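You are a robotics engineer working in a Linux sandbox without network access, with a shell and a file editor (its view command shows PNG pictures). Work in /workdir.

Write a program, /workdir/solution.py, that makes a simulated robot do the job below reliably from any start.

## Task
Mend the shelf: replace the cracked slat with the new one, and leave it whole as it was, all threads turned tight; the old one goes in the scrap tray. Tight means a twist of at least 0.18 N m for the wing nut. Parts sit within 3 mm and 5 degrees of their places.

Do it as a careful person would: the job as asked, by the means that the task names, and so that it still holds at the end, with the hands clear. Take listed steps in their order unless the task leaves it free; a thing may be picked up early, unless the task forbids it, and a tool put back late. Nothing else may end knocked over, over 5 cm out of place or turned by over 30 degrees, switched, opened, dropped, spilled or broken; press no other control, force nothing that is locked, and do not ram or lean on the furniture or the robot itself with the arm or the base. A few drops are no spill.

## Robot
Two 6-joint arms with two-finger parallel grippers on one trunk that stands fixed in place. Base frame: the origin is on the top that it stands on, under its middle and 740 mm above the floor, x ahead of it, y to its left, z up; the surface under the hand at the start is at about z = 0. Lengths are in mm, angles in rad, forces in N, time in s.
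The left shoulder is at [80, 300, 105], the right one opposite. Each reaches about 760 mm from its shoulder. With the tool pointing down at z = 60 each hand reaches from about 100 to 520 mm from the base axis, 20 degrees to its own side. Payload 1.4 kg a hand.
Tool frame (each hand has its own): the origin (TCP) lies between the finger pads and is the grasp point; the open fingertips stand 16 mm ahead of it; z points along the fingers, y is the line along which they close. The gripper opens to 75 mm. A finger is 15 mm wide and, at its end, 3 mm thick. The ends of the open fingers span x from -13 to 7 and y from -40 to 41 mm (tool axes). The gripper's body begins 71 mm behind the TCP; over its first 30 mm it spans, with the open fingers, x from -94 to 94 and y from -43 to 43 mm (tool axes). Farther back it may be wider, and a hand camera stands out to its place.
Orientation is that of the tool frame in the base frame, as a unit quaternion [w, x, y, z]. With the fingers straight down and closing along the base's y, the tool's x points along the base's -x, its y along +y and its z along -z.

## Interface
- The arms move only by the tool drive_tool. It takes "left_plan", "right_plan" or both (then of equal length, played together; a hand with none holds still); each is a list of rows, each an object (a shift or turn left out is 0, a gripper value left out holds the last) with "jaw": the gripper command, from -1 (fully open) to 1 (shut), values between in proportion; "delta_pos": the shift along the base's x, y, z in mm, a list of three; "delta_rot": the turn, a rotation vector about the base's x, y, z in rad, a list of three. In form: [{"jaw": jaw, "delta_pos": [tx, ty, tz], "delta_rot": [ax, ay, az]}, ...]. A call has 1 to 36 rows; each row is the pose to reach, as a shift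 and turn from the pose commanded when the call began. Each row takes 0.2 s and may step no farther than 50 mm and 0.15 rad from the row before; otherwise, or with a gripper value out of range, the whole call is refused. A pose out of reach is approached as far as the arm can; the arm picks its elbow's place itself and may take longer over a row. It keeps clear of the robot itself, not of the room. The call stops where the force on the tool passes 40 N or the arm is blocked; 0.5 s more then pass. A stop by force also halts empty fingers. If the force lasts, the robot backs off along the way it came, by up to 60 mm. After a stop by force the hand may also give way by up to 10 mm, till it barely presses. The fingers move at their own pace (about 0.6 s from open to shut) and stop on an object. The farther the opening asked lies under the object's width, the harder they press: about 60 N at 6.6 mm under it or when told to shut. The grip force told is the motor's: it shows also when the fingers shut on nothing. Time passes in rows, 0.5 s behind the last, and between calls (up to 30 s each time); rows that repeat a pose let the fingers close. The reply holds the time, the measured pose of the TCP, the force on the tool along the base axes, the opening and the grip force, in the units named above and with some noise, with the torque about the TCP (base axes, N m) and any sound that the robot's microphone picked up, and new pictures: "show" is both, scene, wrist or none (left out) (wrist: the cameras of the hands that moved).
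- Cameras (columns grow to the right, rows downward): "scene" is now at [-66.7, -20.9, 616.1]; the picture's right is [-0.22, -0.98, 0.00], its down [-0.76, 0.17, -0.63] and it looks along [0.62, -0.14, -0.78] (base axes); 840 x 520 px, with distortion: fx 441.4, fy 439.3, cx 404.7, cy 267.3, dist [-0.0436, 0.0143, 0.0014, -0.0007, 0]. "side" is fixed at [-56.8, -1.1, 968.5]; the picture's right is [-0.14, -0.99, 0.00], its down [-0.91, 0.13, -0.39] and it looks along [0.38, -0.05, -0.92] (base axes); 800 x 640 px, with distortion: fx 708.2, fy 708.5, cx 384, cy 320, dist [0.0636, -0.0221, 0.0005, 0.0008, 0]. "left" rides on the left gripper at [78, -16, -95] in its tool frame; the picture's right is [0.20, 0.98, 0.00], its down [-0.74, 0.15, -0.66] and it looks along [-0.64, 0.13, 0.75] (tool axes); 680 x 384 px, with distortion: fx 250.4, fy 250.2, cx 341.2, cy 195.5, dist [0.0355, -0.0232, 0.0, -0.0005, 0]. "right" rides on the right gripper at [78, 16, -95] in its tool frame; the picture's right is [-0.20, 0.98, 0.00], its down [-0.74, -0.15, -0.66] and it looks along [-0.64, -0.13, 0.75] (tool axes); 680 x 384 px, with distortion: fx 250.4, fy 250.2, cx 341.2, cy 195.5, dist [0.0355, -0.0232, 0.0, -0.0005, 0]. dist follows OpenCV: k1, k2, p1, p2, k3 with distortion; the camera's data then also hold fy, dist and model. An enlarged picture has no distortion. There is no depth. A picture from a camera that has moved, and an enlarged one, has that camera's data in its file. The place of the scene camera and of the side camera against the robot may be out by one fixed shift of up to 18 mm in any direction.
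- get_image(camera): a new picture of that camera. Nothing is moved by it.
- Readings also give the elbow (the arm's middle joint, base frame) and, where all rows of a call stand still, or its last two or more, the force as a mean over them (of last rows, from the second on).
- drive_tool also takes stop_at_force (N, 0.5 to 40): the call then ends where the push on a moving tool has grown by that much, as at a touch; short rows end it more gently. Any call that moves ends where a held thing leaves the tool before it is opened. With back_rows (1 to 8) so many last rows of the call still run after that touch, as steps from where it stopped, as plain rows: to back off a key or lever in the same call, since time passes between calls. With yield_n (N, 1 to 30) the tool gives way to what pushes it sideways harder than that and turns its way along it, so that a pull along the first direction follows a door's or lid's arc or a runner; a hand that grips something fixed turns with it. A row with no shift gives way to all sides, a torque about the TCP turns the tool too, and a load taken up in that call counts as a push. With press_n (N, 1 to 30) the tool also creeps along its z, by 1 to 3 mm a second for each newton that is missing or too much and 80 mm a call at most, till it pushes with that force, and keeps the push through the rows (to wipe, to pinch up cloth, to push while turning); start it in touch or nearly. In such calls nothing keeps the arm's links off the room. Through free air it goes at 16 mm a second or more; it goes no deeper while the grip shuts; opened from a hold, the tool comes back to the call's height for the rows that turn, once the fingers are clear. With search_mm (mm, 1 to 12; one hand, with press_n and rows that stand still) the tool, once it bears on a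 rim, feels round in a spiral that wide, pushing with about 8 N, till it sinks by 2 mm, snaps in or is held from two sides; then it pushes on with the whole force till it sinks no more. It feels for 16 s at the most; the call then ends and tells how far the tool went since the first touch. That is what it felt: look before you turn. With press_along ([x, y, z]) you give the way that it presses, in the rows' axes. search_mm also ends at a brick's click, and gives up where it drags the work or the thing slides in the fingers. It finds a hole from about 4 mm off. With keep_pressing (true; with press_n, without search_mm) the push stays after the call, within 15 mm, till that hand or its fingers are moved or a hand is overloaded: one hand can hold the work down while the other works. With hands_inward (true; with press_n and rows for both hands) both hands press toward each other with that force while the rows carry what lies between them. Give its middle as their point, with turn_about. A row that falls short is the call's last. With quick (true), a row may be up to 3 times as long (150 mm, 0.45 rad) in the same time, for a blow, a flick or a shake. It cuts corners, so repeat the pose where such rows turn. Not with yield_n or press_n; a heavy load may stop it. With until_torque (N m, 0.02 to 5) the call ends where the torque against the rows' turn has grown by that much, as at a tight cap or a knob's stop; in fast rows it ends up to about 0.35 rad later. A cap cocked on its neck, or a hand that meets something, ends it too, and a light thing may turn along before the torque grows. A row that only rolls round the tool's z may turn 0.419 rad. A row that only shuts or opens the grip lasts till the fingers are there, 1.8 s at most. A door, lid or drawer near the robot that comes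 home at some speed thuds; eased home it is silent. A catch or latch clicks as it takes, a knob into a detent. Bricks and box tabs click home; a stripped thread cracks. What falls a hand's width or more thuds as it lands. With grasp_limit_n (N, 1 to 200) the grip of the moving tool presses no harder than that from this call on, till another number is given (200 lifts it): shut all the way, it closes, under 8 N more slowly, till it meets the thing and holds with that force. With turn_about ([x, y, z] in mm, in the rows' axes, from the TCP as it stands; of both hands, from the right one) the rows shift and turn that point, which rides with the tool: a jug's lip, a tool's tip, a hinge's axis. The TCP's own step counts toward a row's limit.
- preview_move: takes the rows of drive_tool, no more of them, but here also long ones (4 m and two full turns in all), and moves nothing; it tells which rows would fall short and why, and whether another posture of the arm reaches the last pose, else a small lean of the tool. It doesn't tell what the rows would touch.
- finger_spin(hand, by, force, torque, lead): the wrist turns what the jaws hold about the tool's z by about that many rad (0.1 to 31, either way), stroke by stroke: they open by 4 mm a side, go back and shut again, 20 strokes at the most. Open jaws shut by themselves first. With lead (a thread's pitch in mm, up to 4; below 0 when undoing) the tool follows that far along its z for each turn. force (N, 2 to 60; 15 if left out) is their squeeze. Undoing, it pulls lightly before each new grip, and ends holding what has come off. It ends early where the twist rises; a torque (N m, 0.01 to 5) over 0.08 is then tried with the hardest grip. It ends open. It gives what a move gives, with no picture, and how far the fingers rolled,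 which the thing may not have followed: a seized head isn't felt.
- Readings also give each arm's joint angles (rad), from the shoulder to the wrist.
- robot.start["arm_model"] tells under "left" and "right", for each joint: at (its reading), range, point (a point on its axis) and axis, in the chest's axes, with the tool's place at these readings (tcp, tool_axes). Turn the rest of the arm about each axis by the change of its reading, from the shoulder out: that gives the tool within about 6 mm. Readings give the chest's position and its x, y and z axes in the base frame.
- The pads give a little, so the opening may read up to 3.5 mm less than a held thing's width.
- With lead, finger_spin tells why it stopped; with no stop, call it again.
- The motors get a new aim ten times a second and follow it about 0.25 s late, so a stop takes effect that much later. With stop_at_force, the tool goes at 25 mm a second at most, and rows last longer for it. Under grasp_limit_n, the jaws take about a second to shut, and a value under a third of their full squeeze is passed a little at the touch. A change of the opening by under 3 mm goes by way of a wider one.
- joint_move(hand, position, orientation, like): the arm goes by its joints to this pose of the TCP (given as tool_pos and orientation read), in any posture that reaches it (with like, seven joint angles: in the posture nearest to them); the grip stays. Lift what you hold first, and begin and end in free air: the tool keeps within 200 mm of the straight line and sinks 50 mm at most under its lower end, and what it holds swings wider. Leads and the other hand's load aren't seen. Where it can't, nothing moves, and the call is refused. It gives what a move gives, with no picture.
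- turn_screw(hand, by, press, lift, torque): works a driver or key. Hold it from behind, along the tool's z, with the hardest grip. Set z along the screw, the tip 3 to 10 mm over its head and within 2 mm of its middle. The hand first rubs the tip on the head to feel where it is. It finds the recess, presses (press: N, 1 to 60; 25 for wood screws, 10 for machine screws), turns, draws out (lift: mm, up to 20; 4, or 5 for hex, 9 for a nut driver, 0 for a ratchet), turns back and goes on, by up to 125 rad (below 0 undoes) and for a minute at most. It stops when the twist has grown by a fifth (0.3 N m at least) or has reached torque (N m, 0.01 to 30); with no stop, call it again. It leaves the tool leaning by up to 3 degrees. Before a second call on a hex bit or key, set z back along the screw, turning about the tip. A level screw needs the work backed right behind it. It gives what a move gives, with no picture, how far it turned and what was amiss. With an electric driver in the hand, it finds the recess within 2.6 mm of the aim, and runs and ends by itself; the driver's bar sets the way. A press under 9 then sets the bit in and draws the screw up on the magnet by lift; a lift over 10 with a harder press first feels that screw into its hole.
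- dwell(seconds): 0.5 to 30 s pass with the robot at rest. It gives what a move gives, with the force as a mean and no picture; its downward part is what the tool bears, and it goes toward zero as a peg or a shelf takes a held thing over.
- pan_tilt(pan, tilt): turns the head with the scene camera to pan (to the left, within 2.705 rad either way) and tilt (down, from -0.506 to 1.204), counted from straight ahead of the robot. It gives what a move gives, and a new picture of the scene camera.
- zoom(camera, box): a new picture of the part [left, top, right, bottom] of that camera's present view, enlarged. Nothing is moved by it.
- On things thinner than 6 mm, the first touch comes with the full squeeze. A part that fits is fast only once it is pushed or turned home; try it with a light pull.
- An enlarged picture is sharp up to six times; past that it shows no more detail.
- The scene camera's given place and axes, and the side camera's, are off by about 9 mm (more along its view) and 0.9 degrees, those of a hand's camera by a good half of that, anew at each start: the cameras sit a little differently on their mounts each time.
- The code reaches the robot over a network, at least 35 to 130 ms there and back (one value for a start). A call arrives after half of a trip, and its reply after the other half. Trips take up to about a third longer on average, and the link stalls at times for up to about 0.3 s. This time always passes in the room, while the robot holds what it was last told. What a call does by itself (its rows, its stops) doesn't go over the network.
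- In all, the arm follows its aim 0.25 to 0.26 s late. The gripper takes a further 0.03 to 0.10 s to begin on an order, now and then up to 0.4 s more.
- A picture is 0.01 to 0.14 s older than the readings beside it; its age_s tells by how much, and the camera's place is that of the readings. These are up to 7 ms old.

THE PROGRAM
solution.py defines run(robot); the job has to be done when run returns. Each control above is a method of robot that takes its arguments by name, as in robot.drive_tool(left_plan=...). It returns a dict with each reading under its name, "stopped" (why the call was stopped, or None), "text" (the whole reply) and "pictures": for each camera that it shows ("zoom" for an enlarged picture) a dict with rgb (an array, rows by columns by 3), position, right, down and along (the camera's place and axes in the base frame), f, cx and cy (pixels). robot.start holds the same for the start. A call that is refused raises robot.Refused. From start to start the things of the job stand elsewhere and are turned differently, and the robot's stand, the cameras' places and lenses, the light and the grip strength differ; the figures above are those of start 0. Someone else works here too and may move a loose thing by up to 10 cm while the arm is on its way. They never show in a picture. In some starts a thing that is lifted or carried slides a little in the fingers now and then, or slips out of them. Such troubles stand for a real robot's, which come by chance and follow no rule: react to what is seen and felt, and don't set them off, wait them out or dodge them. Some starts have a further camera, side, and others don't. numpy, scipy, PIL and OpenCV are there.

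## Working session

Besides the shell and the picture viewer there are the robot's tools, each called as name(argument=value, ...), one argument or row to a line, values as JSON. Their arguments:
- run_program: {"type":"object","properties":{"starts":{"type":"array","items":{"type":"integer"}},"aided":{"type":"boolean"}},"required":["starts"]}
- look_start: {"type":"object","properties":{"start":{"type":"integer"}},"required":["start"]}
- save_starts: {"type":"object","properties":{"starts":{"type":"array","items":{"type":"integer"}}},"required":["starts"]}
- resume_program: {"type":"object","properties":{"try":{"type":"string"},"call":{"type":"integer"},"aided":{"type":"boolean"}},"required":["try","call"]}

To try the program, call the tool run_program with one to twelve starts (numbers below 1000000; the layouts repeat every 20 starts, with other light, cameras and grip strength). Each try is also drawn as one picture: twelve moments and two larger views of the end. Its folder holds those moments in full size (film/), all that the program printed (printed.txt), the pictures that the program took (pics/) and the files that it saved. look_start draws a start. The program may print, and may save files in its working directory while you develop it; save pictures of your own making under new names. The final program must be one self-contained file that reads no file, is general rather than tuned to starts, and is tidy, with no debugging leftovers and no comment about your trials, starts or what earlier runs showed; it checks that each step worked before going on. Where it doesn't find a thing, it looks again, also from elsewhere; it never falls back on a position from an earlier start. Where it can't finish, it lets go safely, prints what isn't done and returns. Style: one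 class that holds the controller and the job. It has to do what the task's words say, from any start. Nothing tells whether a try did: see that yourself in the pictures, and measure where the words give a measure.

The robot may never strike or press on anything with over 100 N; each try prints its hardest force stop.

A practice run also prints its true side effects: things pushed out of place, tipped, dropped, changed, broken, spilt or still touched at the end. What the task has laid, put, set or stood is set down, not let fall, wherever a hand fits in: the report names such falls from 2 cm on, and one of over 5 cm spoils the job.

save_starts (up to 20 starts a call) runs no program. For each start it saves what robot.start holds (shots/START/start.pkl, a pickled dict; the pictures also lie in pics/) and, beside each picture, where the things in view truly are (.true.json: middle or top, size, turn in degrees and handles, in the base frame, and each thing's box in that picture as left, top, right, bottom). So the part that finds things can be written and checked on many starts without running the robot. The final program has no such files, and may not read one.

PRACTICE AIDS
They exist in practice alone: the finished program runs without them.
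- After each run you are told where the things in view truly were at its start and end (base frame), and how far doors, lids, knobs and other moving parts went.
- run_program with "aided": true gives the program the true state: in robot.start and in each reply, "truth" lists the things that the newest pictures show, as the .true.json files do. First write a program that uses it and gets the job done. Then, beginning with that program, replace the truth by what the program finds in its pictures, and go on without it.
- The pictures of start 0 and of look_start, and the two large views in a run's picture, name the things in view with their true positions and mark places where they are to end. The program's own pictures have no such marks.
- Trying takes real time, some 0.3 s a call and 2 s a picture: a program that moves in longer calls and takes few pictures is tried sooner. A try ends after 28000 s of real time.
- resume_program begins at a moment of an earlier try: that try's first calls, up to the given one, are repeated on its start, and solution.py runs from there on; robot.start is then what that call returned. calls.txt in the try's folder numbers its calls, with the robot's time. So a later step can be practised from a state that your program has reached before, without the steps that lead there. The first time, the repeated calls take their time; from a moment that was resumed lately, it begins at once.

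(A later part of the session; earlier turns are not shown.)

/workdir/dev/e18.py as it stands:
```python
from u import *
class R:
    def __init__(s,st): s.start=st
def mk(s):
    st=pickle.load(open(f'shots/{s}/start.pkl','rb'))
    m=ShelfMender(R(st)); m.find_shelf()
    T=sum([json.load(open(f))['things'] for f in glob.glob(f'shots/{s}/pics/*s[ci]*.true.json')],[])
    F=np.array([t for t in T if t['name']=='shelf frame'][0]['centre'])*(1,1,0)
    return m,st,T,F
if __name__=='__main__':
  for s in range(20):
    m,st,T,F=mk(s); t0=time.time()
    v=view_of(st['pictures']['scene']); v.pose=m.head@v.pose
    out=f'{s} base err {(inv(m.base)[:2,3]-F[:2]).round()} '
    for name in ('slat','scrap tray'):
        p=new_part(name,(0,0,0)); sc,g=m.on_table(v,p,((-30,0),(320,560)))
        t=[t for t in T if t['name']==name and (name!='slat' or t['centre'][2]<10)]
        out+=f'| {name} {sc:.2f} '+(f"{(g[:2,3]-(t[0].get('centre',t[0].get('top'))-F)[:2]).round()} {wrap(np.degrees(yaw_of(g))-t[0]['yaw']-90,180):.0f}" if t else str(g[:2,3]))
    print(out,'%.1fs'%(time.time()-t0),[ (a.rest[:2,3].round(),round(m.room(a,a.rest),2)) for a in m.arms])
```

```bash
cd /workdir && cat src/e_nut.py src/f_job.py; ls runs | tail -30
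```

```text
    # ------------------------------------------------------------ turning the wing nuts

    def plan_turning(self, nut):
        """The arm, lean and range of the hand's yaw for work on a nut on its stud."""
        yaws, plans = np.radians(np.arange(-115, 116, 5)), []
        for arm, lean in product(self.arms, LEANS):
            points = [apply(nut.home, (0, 0, z)) for z in (6, 28)]
            usable = [yaw for yaw in yaws if all(self.room(arm, hand_at(point, yaw, lean)) > LEAST_ROOM for point in points)]
            if len(usable) > 12:
                span = usable[-1] - usable[0]
                cost = lean + 3 * max(0, 1.9 - span) - 0.1 * span
                plans.append(SimpleNamespace(cost=cost, arm=arm, lean=lean, middle=usable[0] + span / 2, span=span))
        if not plans:
            raise Setback("a wing nut is out of reach")
        return min(plans, key=lambda plan: plan.cost)

    def see_nut(self, arm, nut):
        """Tells whether a nut sits squarely on its stud; notes how high, and how its wings stand."""
        seat = np.r_[nut.home[:2, 3], np.clip(nut.pose[2, 3], COLLAR_Z, THREAD_Z)]
        view, others = self.look(arm, seat + (0, 0, 8), 2.2), self.bystanders([nut])
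        near = product((0, -2.5, 2.5), np.radians([0, 20, -20, 40, -40, 60, -60, 80, -80]), (0.4, 1.2))
        for rise, turn, play in chain(near, product([0], np.radians([0, 30, -30, 60, -60, 90]), [2.5])):
            guess = pose(seat + (0, 0, rise), rot_z(yaw_of(nut.pose) + turn))
            fit = fit_shape(view, NUT, guess, others, spread((play, play, max(0.8, play - 0.5)), (0.3, 0.3, 8)), play > 2)
            if fit.share > nut.sure:
                nut.pose = fit.pose
                return True
        return False

    def on_stud(self, nut, plan):
        """Looks from above whether a nut is on its stud; if it is not, finds where it is."""
        for yaw in plan.middle + plan.span * np.array([0, 0.3]):
            if norm(nut.pose[:2, 3] - nut.home[:2, 3]) > 15:
                break
            self.engage(plan.arm)
            self.travel(plan.arm, hand_at(apply(nut.home, (0, 0, 40)), yaw, plan.lean), gap=WING_GAP)
            if self.see_nut(plan.arm, nut):
                return True
            self.search(nut)
        return False

    @staticmethod
    def screwing(nut, tool, angle, pitch=PITCH):
        """Tool poses that turn about the nut's axis and follow its thread."""
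        axis, angles = pose(nut.pose[:3, 3]), np.linspace(0, angle, int(abs(angle) / 0.13) + 2)[1:]
        return [axis @ pose((0, 0, pitch * a / (2 * np.pi)), rot_z(a)) @ inv(axis) @ tool for a in angles]

    def grip_on_stud(self, nut, plan, way):
        """Grips a nut, by its hub or its wings, for the longest stroke that way.  Returns that stroke."""
        arm, first, wings = plan.arm, plan.middle - way * plan.span / 2, None
        for _ in range(4):
            if wings is None or abs(wrap(yaw_of(nut.pose) - wings)) > 0.1:
                wings = yaw_of(nut.pose)
                lost, hold = min(((max((way * (wings + hold.yaw - first) + 0.1) % (2 * np.pi) - 0.1, 0), hold)
                                  for hold in HUB_HOLDS + WING_HOLDS), key=lambda option: option[0])
            elif norm(apply(self.tool(arm), (0, 0, PAD)) - nut.pose[:3, 3] - hold.point) < 3:
                break
            start = hand_at(nut.pose[:3, 3] + hold.point, first + way * lost, plan.lean)
            self.settle(arm, self.screwing(nut, self.aimed(arm), self.turn_between(arm, self.aimed(arm), start), 0) + [start])
            arm.aim = self.reading(arm)
            if not self.see_nut(arm, nut):
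                raise Setback("the wing nut does not show on its stud")
        self.grasp(arm, nut, hold.width)
        return way * (plan.span - lost)

    def twist(self, arm, angle, **options):
        return self.send(arm, self.path(arm, self.screwing(arm.held, self.tool(arm), angle)), **options)

    def release_nut(self, arm):
        arm.held = None
        self.send(arm, [arm.aim] * 3, gap=WING_GAP)

    def work_nut(self, nut, plan, way, turn):
        """Grips a nut and turns it, stroke after stroke.  Tells whether a turn ended the work, or the nut left its stud."""
        for _ in range(ATTEMPTS):
            if not self.on_stud(nut, plan):
                return False
            try:
                for _ in range(45):
                    if turn(self.grip_on_stud(nut, plan, way)):
                        return True
                    self.release_nut(plan.arm)
                break
            except Setback as setback:
                print(f"Looking again: {setback}.")
                self.release_nut(plan.arm)
        raise Setback("a wing nut does not turn as it should")

    def unscrew(self, nut, plan):
        """Turns a nut until it comes off, as a rule in the hand."""
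        strokes = []

        def turn(stroke):
            self.twist(plan.arm, stroke)
            strokes.append(stroke)
            height = max(nut.pose[2, 3], COLLAR_Z + PITCH * sum(strokes) / (2 * np.pi))
            return height > THREAD_Z - 0.3 and self.lifts(plan.arm, 9)

        self.work_nut(nut, plan, 1, turn)

    def start_nut(self, nut, plan):
        """Sets a nut on its stud and turns it under a light push until the thread holds it."""
        arm, grip = plan.arm, self.plan_return(nut, nut.pose)
        self.pick(nut, grip)
        self.hoist(arm)
        goal = pose((*nut.home[:2, 3], THREAD_Z), rot_z(plan.middle + plan.span / 2 - grip.hold.yaw))
        for size in (4, 5, 6, 7):
            self.check_grip(arm)
            self.carry(arm, goal)
            self.check_grip(arm)
            self.reach(arm, raised(goal, 4.5) @ inv(arm.grip), 1.2)
            self.ease(arm, [raised(goal, -5) @ inv(arm.grip)])
            self.jiggle(arm, nudged(raised(goal, -5), 0.8 * self.drift(arm, goal)), size)
            self.ease(arm, self.screwing(nut, raised(self.tool(arm), -5), -plan.span))
            if not self.lifts(arm, 9):
                return self.release_nut(arm)
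        raise Setback("the wing nut does not take the thread")

    def tighten(self, nut, plan):
        """Runs a nut down, then turns it by small steps until the twist is well over what is asked."""
        arm, running, stops = plan.arm, [0.1], []

        def turn(stroke):
            if stops and stops[-1] < COLLAR_Z + 2.5:
                return self.draw_tight(arm, stroke, np.median(running) + 2 * TIGHT)
            if "torque" in (self.twist(arm, stroke, until_torque=0.25) or ""):
                stops.append(nut.pose[2, 3])
            else:
                running.append(self.torque(arm))
            return len(stops) > 4

        if not self.work_nut(nut, plan, -1, turn):
            raise Setback("the wing nut came off its stud")
        self.release_nut(arm)
        if not self.on_stud(nut, plan) or nut.pose[2, 3] > COLLAR_Z + 1.8 or len(stops) > 4:
            raise Setback("the wing nut binds before it is down")

    def draw_tight(self, arm, stroke, torque):
        """Tells whether the held nut withstood that torque within the stroke."""
        for _ in range(int(abs(stroke) / 0.05)):
            self.send(arm, self.path(arm, self.screwing(arm.held, self.aimed(arm), -0.05)) * 3)
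            if self.torque(arm) > torque:
                self.send(arm, self.path(arm, [self.tool(arm)]))
                return True
        return False

    # ------------------------------------------------------------ the job

    def find_shelf(self):
        """Finds the shelf in an overview, and from then on reckons in its frame."""
        marks = self.landmarks()
        for view in chain([view_of(self.robot.start["pictures"]["scene"])], self.overviews()):
            score, guess = find_flat(view, marks, (135, 185, 36), ((380, 0), (300, 500)), np.radians(np.arange(-30, 31, 5)), [])
            moved = [body(mark.shape, guess @ mark.pose) for mark in marks]
            fit = best_fit(view, moved, [], guess[:3, 3], spread(12, 2), True)
            if score > 0.5 and fit.share > 0.35:
                break
        else:
            raise Setback("the shelf is not to be found")
        shelf = nudged(guess, fit.step)
        self.head, self.base = inv(shelf), inv(pose(shelf[:3, 3] * (1, 1, 0), rot_z(yaw_of(shelf))))
        self.fixtures = [sized_body(LEAFLET, pose((BACK_X + 105, 0, 0))), sized_body(POST, self.base)]
        for arm in self.arms:
            self.fixtures.append(sized_body(MOUNT, self.base @ pose(arm.foot * (1, 1, 0))))
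            arm.aim = arm.last_look = self.reading(arm)
            foot, side = apply(self.base, arm.foot), np.sign(arm.foot[1])
            bearing = side * np.arcsin(np.clip((390 - side * foot[1]) / 280, 0, 0.9))
            arm.rest = hand_at(foot * (1, 1, 0) + rot_z(bearing) @ (280, 0, 125), bearing, 0.15)

    def find_cracked_slat(self):
        """Finds the slat with a crack in the views of one hand or, failing that, of both."""
        shares = np.zeros(len(self.slats))
        for arm in sorted(self.arms, key=lambda a: norm(apply(self.base, a.foot))):
            self.engage(arm)
            for view in arm.views:
                shares += [crack_share(view, slat, self.scenery([slat]) + view.hand) for slat in self.slats]
            second, first = np.sort(shares)[-2:]
            if first > 0.01 + 2 * second:
                self.old_slat = self.slats[shares.argmax()]
                self.old_slat.shape, self.old_slat.name = OLD_SLAT, "cracked slat"
                return
        raise Setback("no slat shows a crack")

    def find_loose(self, name, home):
        part = new_part(name, home)
        self.search(part)
        self.parts.append(part)
        return part

    def survey(self):
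        """Finds all things, plans the work on the nuts, and books room on the table for the long parts."""
        self.find_shelf()
        self.withdraw()
        self.find_cracked_slat()
        self.tray = self.find_loose("scrap tray", (0, 0, 0))
        self.new_slat = self.find_loose("slat", self.old_slat.home[:3, 3])
        self.slats = [self.new_slat if slat is self.old_slat else slat for slat in self.slats]
        for nut in self.nuts:
            nut.plan = self.plan_turning(nut)
        self.scrap = berth(self.tray, pose((0, 0, TRAY_Z)), rim=self.tray.size[2] + 6, slack=45)
        self.bookings = [sized_body(SLAT, self.goal_of(self.plan_stage(self.old_slat, self.scrap)[1]), part=self.old_slat)]
        for batten in self.battens[::-1]:
            self.bookings += [sized_body(BATTEN, spot, part=batten) for spot in islice(self.parking(batten), 1)]

    def take_apart(self):
        """Takes off the nuts, collars and battens, as far as they are on, and parks them on the table."""
        for part in self.nuts + self.collars + self.battens:
            if not part.trapped:
                if part.shape is NUT:
                    self.unscrew(part, part.plan)
                self.set_aside(part)

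    def scrap_old_slat(self):
        """Lays the cracked slat in the tray.  If it falls in and cannot be taken up again, it stays there."""
        try:
            if not self.lies_in(self.old_slat, self.scrap):
                self.bring(self.old_slat, self.scrap)
        except Setback:
            if not self.lies_in(self.old_slat, self.scrap):
                raise

    def fish_out(self):
        """Takes out one slat after another until what has fallen between them can be picked up."""
        for part in self.nuts + self.collars:
            places = [part.pose]
            while part.trapped:
                try:
                    self.search(part, places if any(slat.seated for slat in self.slats) else None)
                    self.set_aside(part)
                    part.trapped = False
                except Setback:
                    seated = [slat for slat in self.slats if slat.seated]
                    if not seated:
                        raise
                    slat = min(seated, key=lambda s: norm(s.pose[:3, 3] - part.pose[:3, 3]))
                    self.set_aside(slat)
                    places = [part.pose, slat.home]

    def seat(self, part):
        if not part.seated:
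            self.bring(part, self.seat_of(part))
            part.pose, part.seated = part.home, True

    def put_in_slats(self):
        for slat in self.slats:
            self.seat(slat)

    def put_back_battens_and_collars(self):
        for part in self.battens[::-1] + self.collars[::-1]:
            self.seat(part)

    def fasten(self, nut):
        """Screws a nut on tight; whenever that goes wrong, it is taken off and laid aside for a new start."""
        for _ in range(ATTEMPTS):
            self.set_aside(nut)
            try:
                self.start_nut(nut, nut.plan)
                return self.tighten(nut, nut.plan)
            except Setback as setback:
                print(f"Starting again: {setback}.")
                self.empty_hand()
                self.search(nut)
                self.unscrew(nut, nut.plan)
        raise Setback("a wing nut does not go on")

    def fasten_nuts(self):
        for nut in self.nuts[::-1]:
            self.fasten(nut)

    def mend(self):
        """Does the steps in turn.  If a part falls between the slats, the shelf is opened again to get it out."""
        steps = [("finding the things", self.survey),
                 ("taking off the wing nuts, collars and battens", self.take_apart),
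                 ("laying the cracked slat in the scrap tray", self.scrap_old_slat),
                 ("picking up what fell into the frame", self.fish_out),
                 ("putting in the new slat", self.put_in_slats),
                 ("putting back the battens and collars", self.put_back_battens_and_collars),
                 ("tightening the wing nuts", self.fasten_nuts),
                 ("taking the hands clear", self.withdraw)]
        done, reopenings = 0, 3
        while done < len(steps):
            try:
                steps[done][1]()
                done += 1
            except (Setback, self.robot.Refused, ValueError) as reason:
                for part in self.nuts + self.collars:
                    part.trapped = (np.abs(part.pose[:2, 3]) < (80, 140)).all()
                if not (reopenings and any(part.trapped for part in self.parts)):
                    print(f"Stopped: {reason}.  Not done: {'; '.join(name for name, _ in steps[done:])}.")
                    return self.stand_down()
                print(f"Opening the shelf: {reason}.")
                done, reopenings = 1, reopenings - 1
        return print("The shelf is mended.")

    def stand_down(self):
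        try:
            self.empty_hand()
            self.withdraw()
        except (Setback, self.robot.Refused) as reason:
            print(f"The hands are not clear: {reason}.")


def run(robot):
    ShelfMender(robot).mend()
018_start118
018_start119
018_start124
018_start128
018_start133
018_start136
019_start140
019_start141
019_start142
019_start143
019_start144
019_start145
019_start146
019_start147
019_start148
019_start149
019_start150
019_start151
020_start0
020_start1
020_start11
020_start12
020_start13
020_start17
020_start2
020_start3
020_start4
020_start5
020_start7
020_start9
```

```bash
cd /workdir && ls runs/019_start151 runs/019_start151/film | head -40; cat runs/019_start151/printed.txt; sed -n '/def spot_small/,$p' src/c_look.py; cat dev/dbg.py dev/x_back.py dev/ed.py
```

```text
runs/019_start151:
calls.txt
film
film.png
pics
printed.txt
solution.py

runs/019_start151/film:
00_0s.png
01_55s.png
02_106s.png
03_202s.png
04_326s.png
05_510s.png
06_741s.png
07_919s.png
08_1133s.png
09_1478s.png
10_1824s.png
11_2242s.png
Looking again: the fingers missed the wing nut.
The shelf is mended.
    def spot_small(self, arm, view, part, place):
        """Tells whether a small part shows, either way up, at a place or where the view has something unexplained."""
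        eye, middle = view.pose[:3, 3], np.array([0, 0, 0.4 * part.size[2]])
        strange = strange_spots(view, self.bystanders([part]), 8)
        strange = strange[cast(eye, unit(strange - eye), self.surroundings())[2] < 0][:5]
        attitudes = [rot_z(yaw_of(place) + yaw) for yaw in np.radians(np.arange(0, 180 if part.shape is NUT else 1, 30))]
        attitudes += [rot_z(yaw) @ tumble for yaw in np.radians(np.arange(0, 360, 30)) for tumble in part.tumbles]
        for point in [apply(self.fallen(part, place), middle), *sorted(strange, key=lambda p: norm(p - place[:3, 3]))]:
            guesses = [self.fallen(part, pose(point, axes) @ pose(-middle)) for axes in attitudes]
            if self.choose_pose(self.hand_picture(arm, point, 3.5), part, guesses, spread((7, 7, 3), (4, 4, 12))):
                return True
        return False

    def spot_tray(self, view, tray, place):
        """Tells whether the tray's colour shows near a place; notes its pose if that is clear, or new."""
        score, flat = self.on_table(view, tray, (place[:2, 3], (260, 240)))
        if score > (0.8 if norm(flat[:3, 3] - tray.pose[:3, 3]) < 18 else tray.sure):
            tray.pose = flat
        return score > tray.sure

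    def spot(self, arm, part, place):
        """Tells whether a part shows anywhere near a place in the hand's view; notes its pose."""
        view = self.look(arm)
        if part.shape is TRAY:
            return self.spot_tray(view, part, place)
        return self.spot_small(arm, view, part, place) if part.small else self.spot_long(view, part, place)

    def likely_places(self, part):
        """Where to look for a part: where it last was, where the overviews show its like, then all over the table."""
        if any(part is known for known in self.parts):
            yield from part.trail + [part.pose]
        if not part.small:
            self.withdraw()
            for view in self.overviews():
                view.pose = self.head @ view.pose
                score, guess = self.on_table(view, part, ((-30, 0), (320, 560)))
                if score > 0.3:
                    yield guess
        points = sorted(product((30, -160), (0, -170, -340, 170, 340), [0]), key=lambda point: norm(point - part.pose[:3, 3]))
        yield from map(pose, points)

    def hover_poses(self, arm, part, point, yaw):
        """Poses from which the hand's camera sees a part at a point, from three sides, clear of the fingers."""
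        bearing, broadside = self.bearing(arm, point), yaw + np.pi / 2 * (part.size[0] > part.size[1])
        for heading in bearing + wrap(broadside - bearing + np.radians(np.roll([0, 60, -60], len(part.failed_holds) // 2)), np.pi):
            options = [pose(point, rot(rot_z(bearing) @ (0, -lean, 0)) @ hand_axes(heading, 0)) @ pose((0.42 * height - 40, 0, -height))
                       for height in ((104, 75) if part.small else (170, 135, 104, 75)) for lean in np.radians([0, 10, 20, 30, -15, -30])]
            yield from [tool for tool in options if self.room(arm, tool) > LEAST_ROOM][:1]

    def hover(self, part, place, leads=2):
        """Tells whether a part shows from any side when a hand hovers over a place; notes its pose.

        What shows far off is only a lead, and is looked at again from above.
        """
        point, last = np.clip(place[:3, 3], (-260, -420, RAIL_Z), (BACK_X, 420, RAIL_Z)), part.pose
        arm = min(self.arms, key=lambda a: norm(point - apply(self.base, a.foot)) - 60 * (a is self.working))
        for tool in self.hover_poses(arm, part, point, yaw_of(place)):
            self.engage(arm)
            self.travel(arm, tool, gap=OPEN)
            if self.spot(arm, part, place):
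                if norm(part.pose[:2, 3] - place[:2, 3]) < 45:
                    return True
                lead, part.pose = part.pose, last
                if leads and self.hover(part, lead, leads - 1):
                    return True
        return False

    def search(self, part, places=None):
        """Finds a part by hovering over one likely place after another."""
        tried = []
        for place in places or self.likely_places(part):
            if all(norm(place[:2, 3] - other) > 30 for other in tried):
                tried.append(place[:2, 3])
                if self.hover(part, place):
                    part.trail = []
                    return
        if part.small and distance_to([self.frame], [part.pose[:3, 3]]) == 0:
            part.pose = pose(np.clip(part.pose[:3, 3], (-60, -120, 0), (60, 120, 0)))
        raise Setback(f"the {part.name} is not to be found")


import pickle, time
np.set_printoptions(suppress=True, precision=1, linewidth=200)
DEG = np.array([1, 1, 1, 57.3, 57.3, 57.3])
SHAPES = ('FRAME', 'SLAT', 'OLD_SLAT', 'BATTEN', 'COLLAR', 'NUT', 'TRAY', 'TABLE')
FITS = []
_best_fit = best_fit


def best_fit(*a):
    FITS.append(_best_fit(*a))
    return FITS[-1]


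def fits():
    s = ' '.join('%.2f/%d' % (f.share, f.count) for f in (FITS if len(FITS) < 4 else sorted(FITS, key=lambda f: -f.share)[:3]))
    FITS.clear()
    return s


def show(T):
    return '[%.1f %.1f %.1f y%.1f t%.1f]' % (*T[:3, 3], np.degrees(yaw_of(T)), np.degrees(tilt_of(T)))


class Tap:
    def __init__(self, robot, outer):
        self.__dict__.update(r=robot, o=outer, calls=0, start=robot.start, Refused=robot.Refused)

    def __getattr__(self, k):
        def f(**kw):
            self.calls += 1
            r = getattr(self.r, k)(**kw)
            if 'truth' in r: self.o.readings['truth'] = r['truth']
            if r.get('pictures'): self.o.raw = list(r['pictures'].values())[0]
            odd = [l for l in r['text'].split('\n') if 'sound' in l or 'heard' in l or 'short' in l or (k == 'drive_tool' and not l.startswith(('time', 'left_', 'right_', 'chest', 'head', 'left joints', 'right joints', 'stopped', 'truth', 'stops so far')))]
            if r.get('stopped') or odd: self.o.say('!!', k, r.get('stopped'), odd)
            return r
        return f


def traced(name, after=None, top=False):
    def f(self, *a, **k):
        if top and self.depth == 0:
            self.op += 1
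            if self.op < self.skip: return
            self.checkpoint(self.op)
        self.depth += 1
        if after is None: self.say('>', name, *[x.name for x in a if hasattr(x, 'name')])
        try:
            r = getattr(ShelfMender, name)(self, *a, **k)
            if after: self.say('<', name, getattr(r, 'name', r), after(self, *a, **k))
        except Setback as e:
            if not hasattr(e, 'told'): self.say('!! SETBACK in', name, e, '(gap %.1f)' % self.opening(self.working)); e.told = 1
            raise
        finally:
            self.depth -= 1
        return r
    return f


def heldinfo(s, arm, *a, **k):
    return '%s gap %.1f F %s Tz %.2f' % (s.about(arm.held) if arm.held else '', s.opening(arm), np.array(s.readings[arm.name + '_ft_force']), s.torque(arm))


class Debug(ShelfMender):
    n = depth = op = skip = 0
    save = True

    def __init__(self, robot):
        super().__init__(Tap(robot, self))
        f = [t for t in robot.start.get('truth', []) if t['name'] == 'shelf frame']
        self.F0 = np.array(f[0]['centre']) * (1, 1, 0) if f else np.zeros(3)

    def say(self, *a):
        with open('log.txt', 'a') as f: print('%d %ds' % (self.robot.calls, self.readings['time']) + ' ' * self.depth, *a, file=f)

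    def truth(self, name, near):
        T = self.readings.get('truth') or []
        c = [(np.r_[(np.array(t['centre']) - self.F0)[:2], t['foot_top_z'][0]], t['yaw'] + 90, t['tilt']) for t in T if name in t['name'] and 'centre' in t and 'tilt' in t]
        return '%s y%d t%d' % min(c, key=lambda a: norm(a[0] - near)) if c else ''

    def about(self, part):
        return show(part.pose) + ' true ' + self.truth(part.name, part.pose[:3, 3])

    def hand_picture(self, *a):
        v = super().hand_picture(*a)
        self.n += 1
        v.n = self.n
        self.view = v
        return v

    def dump(self, v, tag):
        if not self.save: return
        ps = self.parts + ([tag] if hasattr(tag, 'name') and all(tag is not p for p in self.parts) else [])
        if hasattr(tag, 'name'): tag = [p is tag for p in ps].index(True)
        parts = [([k for k in SHAPES if globals()[k] is p.shape][0], p.pose, p.seated) for p in ps]
        d = dict(v.__dict__, rgb=cv2.imencode('.png', self.raw['rgb'])[1], parts=parts, hands=[(self.tool(a), self.opening(a)) for a in self.arms], truth=self.readings.get('truth'), F0=self.F0,
                 readings=[self.reading(a) for a in self.arms], tag=tag, base=self.base, hand=None)
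        pickle.dump(d, open(f'v{v.n:03d}.pkl', 'wb'))

    def look(self, arm, point=None, enlarged=1.0):
        before = self.tool(arm); fits()
        v = super().look(arm, point, enlarged)
        self.say(f'  look v{v.n} {arm.name[0]} x{enlarged} {v.placed}', fits(), step_between(before, self.tool(arm)) * DEG)
        self.dump(v, 'look')
        return v

    def locate(self, arm, part, *a, **k):
        r = super().locate(arm, part, *a, **k)
        self.say(f'  fit v{self.n} {part.name} {r}', fits(), self.about(part))
        self.dump(self.view, part)
        return r

    def choose_pose(self, v, part, guesses, prior):
        r = super().choose_pose(v, part, guesses, prior)
        self.say(f'  choose v{v.n} {part.name} {r}', fits(), 'guess', show(guesses[0]), self.about(part))
        self.dump(v, part)
        return r

    def on_table(self, *a):
        r = super().on_table(*a)
        self.say('  on_table %.2f' % r[0], show(r[1]))
        return r

    def see_nut(self, arm, nut):
        r = super().see_nut(arm, nut)
        self.say(f'  nut v{self.n} {r}', fits(), self.about(nut))
        self.dump(self.view, nut)
        return r

    def calibrate_camera(self, arm):
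        fits()
        r = super().calibrate_camera(arm)
        self.say(f'  cal v{self.n} {r}', fits(), arm.mount[:3, 3])
        self.view.pose = self.tool(arm) @ arm.mount
        self.dump(self.view, 'cal')
        return r

    reach = traced('reach', lambda s, arm, t, *a, **k: step_between(t, s.tool(arm)) * DEG)
    ease = traced('ease', lambda s, arm, t: str(step_between(t[-1], s.tool(arm)) * DEG) + heldinfo(s, arm))
    twist = traced('twist', lambda s, arm, angle, **k: '%d ' % np.degrees(angle) + heldinfo(s, arm))
    for _n in ('grasp', 'jiggle', 'hoist', 'lifts', 'draw_tight', 'carry'):
        locals()[_n] = traced(_n, heldinfo)
    for _n in ('pick', 'place', 'prepare', 'start_nut', 'tighten', 'search', 'empty_hand', 'plan_rescue', 'fish_out'):
        locals()[_n] = traced(_n)
    for _n in ('survey', 'unscrew', 'set_aside', 'scrap_old_slat', 'seat', 'fasten'):
        locals()[_n] = traced(_n, top=True)

    def checkpoint(self, k):
        """state at step k, for resume_program at call self.robot.calls"""
        shapes = {id(globals()[n]): n for n in SHAPES}
        for a in self.arms: a.views = []

        class P(pickle.Pickler):
            def persistent_id(s, o): return shapes.get(id(o))
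        with open(f'cp{k:02d}_call{self.robot.calls}.pkl', 'wb') as f:
            P(f).dump(dict({a: b for a, b in self.__dict__.items() if a not in ('robot', 'view', 'raw')}, _calls=self.robot.calls))
        self.say('== checkpoint', k)

    @classmethod
    def restore(cls, robot, blob):
        import io

        class U(pickle.Unpickler):
            def persistent_load(s, n): return globals()[n]
        self = cls.__new__(cls)
        self.__dict__.update(U(io.BytesIO(blob)).load())
        self.robot = Tap(robot, self)
        self.robot.calls = self._calls
        self.skip, self.op = self.op, 0
        self.readings.update({k: v for k, v in robot.start.items() if k != 'pictures'})
        return self


def run(robot):
    Debug(robot).mend()

class Enough(Exception): pass


class Dropper(Debug):
    def send(self, arm, aims, gap=None, **o):
        if self.readings['time'] > 2300: raise Enough
        if self.readings['time'] > self.limit:
            self.limit = 1e9
            raise Enough
        return super().send(arm, aims, gap, **o)

    def trial(self, part, dx):
        if getattr(part, 'lost', False): return
        try:
            self.limit = self.readings['time'] + 330
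            if self.working.held is not part:
                self.pick(part, self.plan_return(part, part.pose))
            arm = self.working
            self.hoist(arm)
            self.carry(arm, pose((dx, 0, 0)) @ self.handiest(arm, part, part.home, inv(arm.grip))[1])
            self.say('!! DROP', part.name, dx, self.about(part))
            arm.held = None
            self.send(arm, [arm.aim] * 4, gap=self.opening(arm) + 8)
            self.send(arm, [arm.aim] * 3, gap=0)
            self.checkpoint(50 + self.robot.calls)
            self.empty_hand()
            self.search(part)
            self.say('!! LANDED', part.name, self.about(part))
            self.set_aside(part)
            self.say('!! RECOVERED', part.name, self.about(part))
        except (Setback, Enough) as e:
            self.say('!! LOST', part.name, e, self.about(part))
            part.lost, self.limit, self.depth = True, 1e9, 0
            self.empty_hand()
        self.limit = 1e9

    def take_apart(self):
        nut, collar, batten = self.nuts[1], self.collars[1], self.battens[1]
        self.unscrew(nut, nut.plan)
        self.trial(nut, self.rng.uniform(8, 22))
        self.trial(collar, self.rng.uniform(8, 20))
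        self.trial(batten, -self.rng.uniform(5, 12))
        self.trial(batten, self.rng.uniform(5, 9))
        self.trial(batten, self.rng.uniform(4, 14))
        self.trial(nut, self.rng.uniform(18, 28))
        self.trial(collar, self.rng.uniform(18, 28))
        raise Enough


def run(robot):
    m = Dropper(robot)
    m.rng, m.limit = np.random.default_rng(int(abs(sum(robot.start['left_tool_pos'])) * 100)), 1e9
    try: m.mend()
    except Enough: print('enough')
def sub(p, a, b):
    p='/workdir/src/'+p if '/' not in p else p
    s=open(p).read(); assert s.count(a)==1,(p,a,s.count(a)); open(p,'w').write(s.replace(a,b))
def span(p, a, b, new):
    p='/workdir/src/'+p if '/' not in p else p
    s=open(p).read(); i=s.index(a); j=s.index(b,i) if b else len(s); open(p,'w').write(s[:i]+new+s[j:])
A,B,C,D,E,F='a_geom.py b_ctrl.py c_look.py d_handle.py e_nut.py f_job.py'.split()
```

View /workdir/runs/019_start151/film.png

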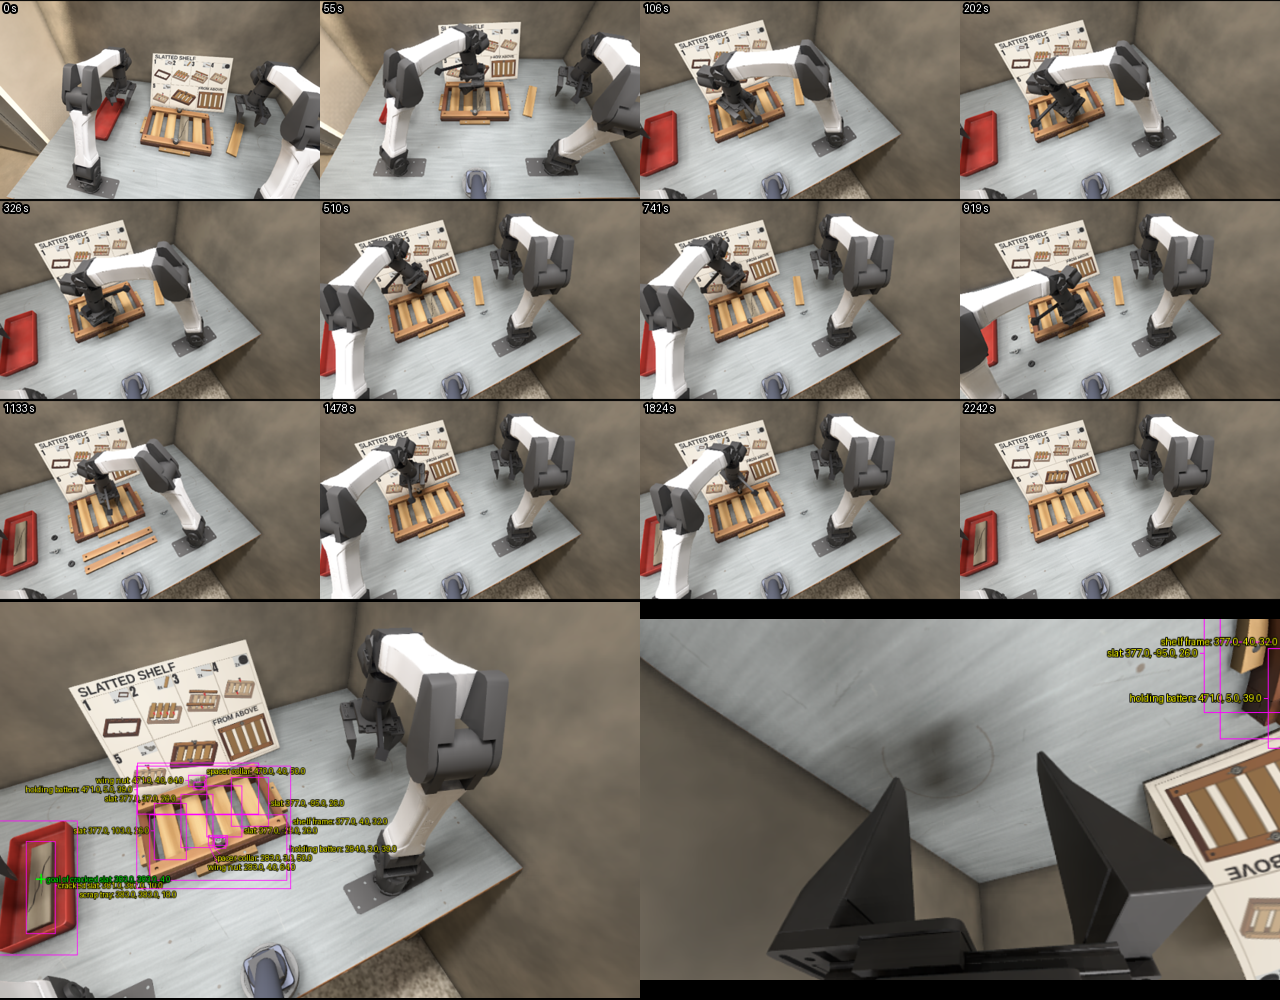

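```bash
cd /workdir && cat dev/e32.py dev/e51.py dev/e70.py; grep -h "DROP\|LANDED\|RECOVERED\|LOST" runs/020_start*/log.txt | grep batten | cut -c1-220 | head -90
```

```text
"""offline: spot functions on saved views"""
from e18 import *
def state(run,n,s):
    m,st,T,F=mk(s); v=loadv(f'runs/{run}/v{n:03d}*'); m.base=v.base
    names=dict(SLAT='slat',OLD_SLAT='slat',BATTEN='batten',COLLAR='collar',NUT='wing nut',TRAY='scrap tray')
    m.parts+=[new_part(names[b.name],(0,-33,20) if b.name=='SLAT' else (0,0,0)) for b in v.bodies[11:]]
    for p,b in zip(m.parts,v.bodies[1:]): p.pose,p.seated,p.shape=b.pose,b.seated,b.shape
    for a,(Tt,g),r in zip(m.arms,v.hands,v.readings): a.T,a.g,a.r=Tt,g,r
    m.tool=lambda a:a.T; m.opening=lambda a:a.g; m.reading=lambda a:a.r
    return m,v
if __name__=='__main__':
  for run,s,full,z,k,pl in (('011_start0',0,199,205,6,(-241.5,-28.5,16)),('011_start9',9,86,92,9,(94.4,0,70))):
    m,v=state(run,full,s); vz=loadv(f'runs/{run}/v{z:03d}*'); m.hand_picture=lambda *a:vz; p=m.parts[k]; t=time.time()
    print(m.spot_small(m.arms[0],v,p,pose(pl)),p.name,p.pose[:3,3],np.degrees(tilt_of(p.pose)),time.time()-t)
  for run,s,n,k in (('011_start1',1,146,1),('011_start1',1,145,1),('011_start6',6,158,10),('011_start11',11,146,4),('011_start0',0,138,11),('011_start14',14,174,11)):
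    m,v=state(run,n,s); p=m.parts[k]; t=time.time(); print(p.pose[:3,3],end=' ')
    print(m.spot_long(v,p,p.pose),p.name,p.pose[:3,3],np.degrees(tilt_of(p.pose)),time.time()-t)
"""spot_long on all saved search views whose true part is over the frame"""
from e32 import *
import re,core
seen=set(); C=[]
for log in sorted(glob.glob('runs/01[1-5]*/log.txt')):
    last={}
    for l in open(log):
        m=re.search(r'choose v(\d+) (cracked slat|slat|batten) (True|False) .*guess \[(\S+) (\S+) (\S+) y(\S+) t\S+\] \[.*\] true \[(.*)\] y(\S+) t(\S+)',l)
        if m: last[int(m[1])]=(m[2],m[3],np.array([m[4],m[5],m[6]],float),float(m[7]),np.array(m[8].split(),float),m[10])
    for n,(name,r,g,y,t,tt) in last.items():
        if t[2]>5 or float(tt)>2:
            if norm(g[:2]-t[:2])<120: C.append((log[5:-8],n,name,r,g,y,t,tt))
tot=[0,0,0]
for run,n,name,r,g,y,t,tt in C[int(sys.argv[1])::2]:
    m,v=state(run,n,int(run.split('start')[1])%20); p=m.parts[v.tag]; t0=time.time()
    ok=m.spot_long(v,p,pose(g,rot_z(np.radians(y)))); e=apply(p.pose,(0,0,6))[:2]-t[:2]
    k=0 if not ok else 1 if norm(e)<9 else 2; tot[k]+=1
    print(run,n,name,r,'->',['-','ok','WRONG'][k],e.round() if ok else '',p.pose[2,3].round() if ok else '',t,tt,'%.0fs'%(time.time()-t0))
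print(tot)
import sys,pickle,time,io
exec(open('core.py').read()); exec(open('dev/dbg.py').read())
class R:
    start={}; Refused=Exception
def load(run,cp):
    import glob
    m=Debug.restore(R(),open(glob.glob(f'runs/{run}/cp{cp:02d}_*')[0],'rb').read()); m.say=lambda *a:None; m.fixtures[0].shape=LEAFLET
    return m
if __name__=='__main__':
    m=load('017_start103',9)
    b=m.battens[1]; b.seated=False
    for x,z,r in ((124,19,0),(128,19,0),(138,17,0),(138,17,12),(138,17,25),(144,7,0)):
        b.pose=pose((x,-1,z),rot_z(0.035)@rot((0,np.radians(r),0)))@pose((0,0,-7))
        out=[]
        for arm in m.arms:
            for h in b.holds:
                for lean in (*LEANS,0,*-LEANS[::2]):
                    hand=hand_at(h.point,h.yaw,lean); room=m.leeway(arm,b,b.pose,hand)
                    if room>LEAST_ROOM:
                        out.append((arm.name[0],h.point[1],round(np.degrees(h.yaw)),round(np.degrees(lean)),round(room,2),[int(m.snags(b,b.pose@hand,g)) for g in (43,34)])); break
        print(x,z,r,m.plan_move(b,b.pose,b.pose) is not None,[tuple(map(str,o)) for o in out])
410 1047s !! DROP batten -9.262361430172271 [83.9 0.3 75.3 y0.3 t0.8] true [84. -1. 74.] y0 t1
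418 1071s !! LANDED batten [72.5 2.0 61.6 y4.1 t12.6] true [75. -1. 32.] y0 t90
488 1352s !! LOST batten  [15.2 325.3 -0.2 y89.6 t0.0] true [75. -1. 32.] y0 t90
436 1032s !! DROP batten -8.661538899199009 [85.3 0.8 80.3 y0.0 t0.3] true [85.  2. 78.] y0 t1
469 1150s !! LANDED batten [74.2 -3.9 65.9 y3.9 t11.5] true [75.  1. 32.] y1 t90
518 1332s !! LOST batten  [-191.0 0.1 12.4 y-0.3 t0.4] true [-191.    0.   10.] y0 t180
500 1222s !! DROP batten -9.658399566031184 [83.7 -1.2 76.1 y-0.2 t0.9] true [83.  0. 72.] y0 t1
506 1239s !! LANDED batten [54.1 -1.2 32.9 y0.1 t0.5] true [53. -1. 32.] y0 t180
527 1299s !! RECOVERED batten [-189.9 -0.1 2.5 y-0.1 t0.5] true 
540 1329s !! DROP batten 5.427396531040662 [99.4 1.2 80.5 y0.2 t0.6] true [98.  2. 78.] y0 t179
555 1380s !! LANDED batten [138.4 -0.4 11.6 y0.1 t13.5] true [136.   1.  10.] y0 t50
613 1597s !! LOST batten the batten lies where it cannot be gripped [151.1 -9.4 0.0 y-1.0 t0.0] true [142.   2.   0.] y-1 t90
281 702s !! DROP batten -5.379098411225552 [88.1 0.4 78.5 y0.2 t0.4] true [88.  1. 76.] y0 t1
287 720s !! LANDED batten [61.6 0.4 33.0 y0.2 t0.9] true [62.  1. 32.] y0 t180
308 775s !! RECOVERED batten [-188.8 0.7 1.4 y-0.0 t0.7] true [-187.    1.    0.] y0 t180
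321 805s !! DROP batten 7.309235454531839 [102.8 0.7 79.8 y-0.1 t0.4] true [103.   2.  78.] y0 t179
333 844s !! LANDED batten [142.2 1.4 16.6 y-0.2 t28.2] true [141.   2.   6.] y0 t32
401 1112s !! LOST batten  [143.0 -17.5 14.0 y7.8 t35.6] true [148.   5.   0.] y4 t38
487 1223s !! DROP batten -7.727854940997082 [84.7 -1.0 78.4 y0.1 t0.8] true [85. -2. 76.] y0 t1
534 1403s !! LANDED batten [73.7 -0.9 53.6 y1.6 t35.3] true [77. -2. 32.] y0 t90
559 1506s !! LOST batten  [83.0 -6.5 36.7 y0.9 t30.2] true [77. -2. 32.] y0 t90
520 1219s !! DROP batten -11.815655283534404 [82.9 -1.4 78.1 y-0.2 t0.7] true [83. -2. 75.] y0 t1
526 1235s !! LANDED batten [53.3 -2.5 32.9 y0.0 t1.1] true [53. -2. 32.] y0 t180
546 1286s !! RECOVERED batten [-189.0 -0.3 1.5 y-0.2 t0.4] true [-187.    0.    0.] y0 t180
559 1317s !! DROP batten 6.500722320033149 [101.1 -2.4 76.4 y-0.1 t0.8] true [101.  -3.  73.] y0 t179
572 1361s !! LANDED batten [138.4 -1.0 13.1 y0.7 t8.9] true [140.   0.  10.] y0 t9
590 1418s !! LOST batten the batten lies where it cannot be gripped [154.4 -6.4 0.0 y0.1 t0.0] true [143.   0.  10.] y0 t8
430 1114s !! DROP batten -7.975175450118773 [85.1 1.0 80.2 y0.1 t0.4] true [85.  0. 79.] y0 t0
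455 1201s !! LANDED batten [9.8 322.3 -0.1 y-90.1 t0.0] true [76.  0. 32.] y0 t90
518 1425s !! LOST batten  [18.1 328.8 -0.0 y-89.6 t0.0] true [76.  0. 32.] y0 t90
476 1180s !! DROP batten -7.39469120528568 [85.6 -1.9 79.1 y-0.0 t0.8] true [86. -2. 77.] y0 t1
518 1342s !! LANDED batten [82.8 10.3 38.4 y-0.3 t31.0] true [77. -3. 32.] y0 t90
554 1441s !! RECOVERED batten [-189.0 -24.7 1.4 y-0.2 t0.1] true [-187.  -25.    0.] y0 t180
566 1468s !! DROP batten 7.95560356023598 [103.3 -0.9 78.5 y-0.1 t2.3] true [104.  -1.  75.] y0 t178
578 1508s !! LANDED batten [139.4 -5.0 10.3 y-0.9 t13.9] true [128.  -1.  14.] y1 t23
646 1756s !! LOST batten the batten cannot be laid aside [127.8 -2.2 14.9 y-0.4 t6.5] true [127.  -1.  14.] y0 t19
359 979s !! DROP batten -6.843292148548214 [85.5 0.0 74.7 y-0.1 t0.8] true 
405 1157s !! LANDED batten [75.6 -4.9 63.4 y-2.4 t11.0] true 
435 1280s !! LOST batten  [83.0 -27.8 36.4 y0.1 t32.1] true 
400 1101s !! DROP batten -10.029907425171736 [83.4 -0.8 79.1 y-0.0 t0.5] true [84. -1. 76.] y0 t1
417 1163s !! LANDED batten [17.5 324.8 -0.0 y-90.3 t0.0] true [75. -2. 32.] y0 t90
480 1397s !! LOST batten  [25.6 338.5 0.4 y-89.9 t0.1] true [75. -2. 32.] y0 t90
488 1195s !! DROP batten -5.666658727730165 [89.0 -2.1 80.2 y-0.3 t0.5] true [89. -1. 77.] y0 t1
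513 1283s !! LANDED batten [61.8 -0.6 32.6 y0.5 t1.0] true [61.  0. 32.] y0 t180
533 1333s !! RECOVERED batten [-189.0 -0.1 1.4 y0.1 t0.3] true [-187.    0.    0.] y0 t180
545 1360s !! DROP batten 5.004230898284255 [99.3 -0.2 78.0 y-0.1 t0.7] true [99.  0. 76.] y0 t179
557 1399s !! LANDED batten [141.2 5.9 0.0 y-0.6 t0.0] true [131.   2.   8.] y-1 t24
630 1665s !! LOST batten  [129.2 -1.0 11.4 y-0.4 t8.0] true [135.   3.   0.] y-2 t37
347 955s !! DROP batten -5.062138845897432 [89.2 -0.5 75.7 y-0.2 t0.7] true [90.  0. 73.] y0 t1
353 972s !! LANDED batten [60.8 -1.0 32.7 y-0.5 t0.8] true [60.  0. 32.] y0 t180
376 1032s !! RECOVERED batten [-188.1 0.4 1.6 y0.1 t0.8] true [-186.    1.    0.] y0 t180
389 1063s !! DROP batten 8.444756926410328 [101.1 -2.7 77.6 y0.0 t4.2] true [101.  -1.  64.] y0 t176
401 1104s !! LANDED batten [144.7 -1.1 13.3 y-1.5 t6.9] true [145.  -2.   0.] y-1 t7
433 1198s !! RECOVERED batten [-161.6 1.4 1.5 y-0.5 t0.5] true [-160.    2.    0.] y0 t0
446 1228s !! DROP batten 4.360182175627555 [97.8 -0.5 76.6 y-0.1 t0.7] true [98.  0. 74.] y0 t1
460 1274s !! LANDED batten [152.5 0.1 13.0 y0.2 t4.3] true [152.  -1.   0.] y0 t175
521 1481s !! RECOVERED batten [60.5 -376.9 0.8 y-179.7 t0.6] true [  62. -375.    0.] y180 t180
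```

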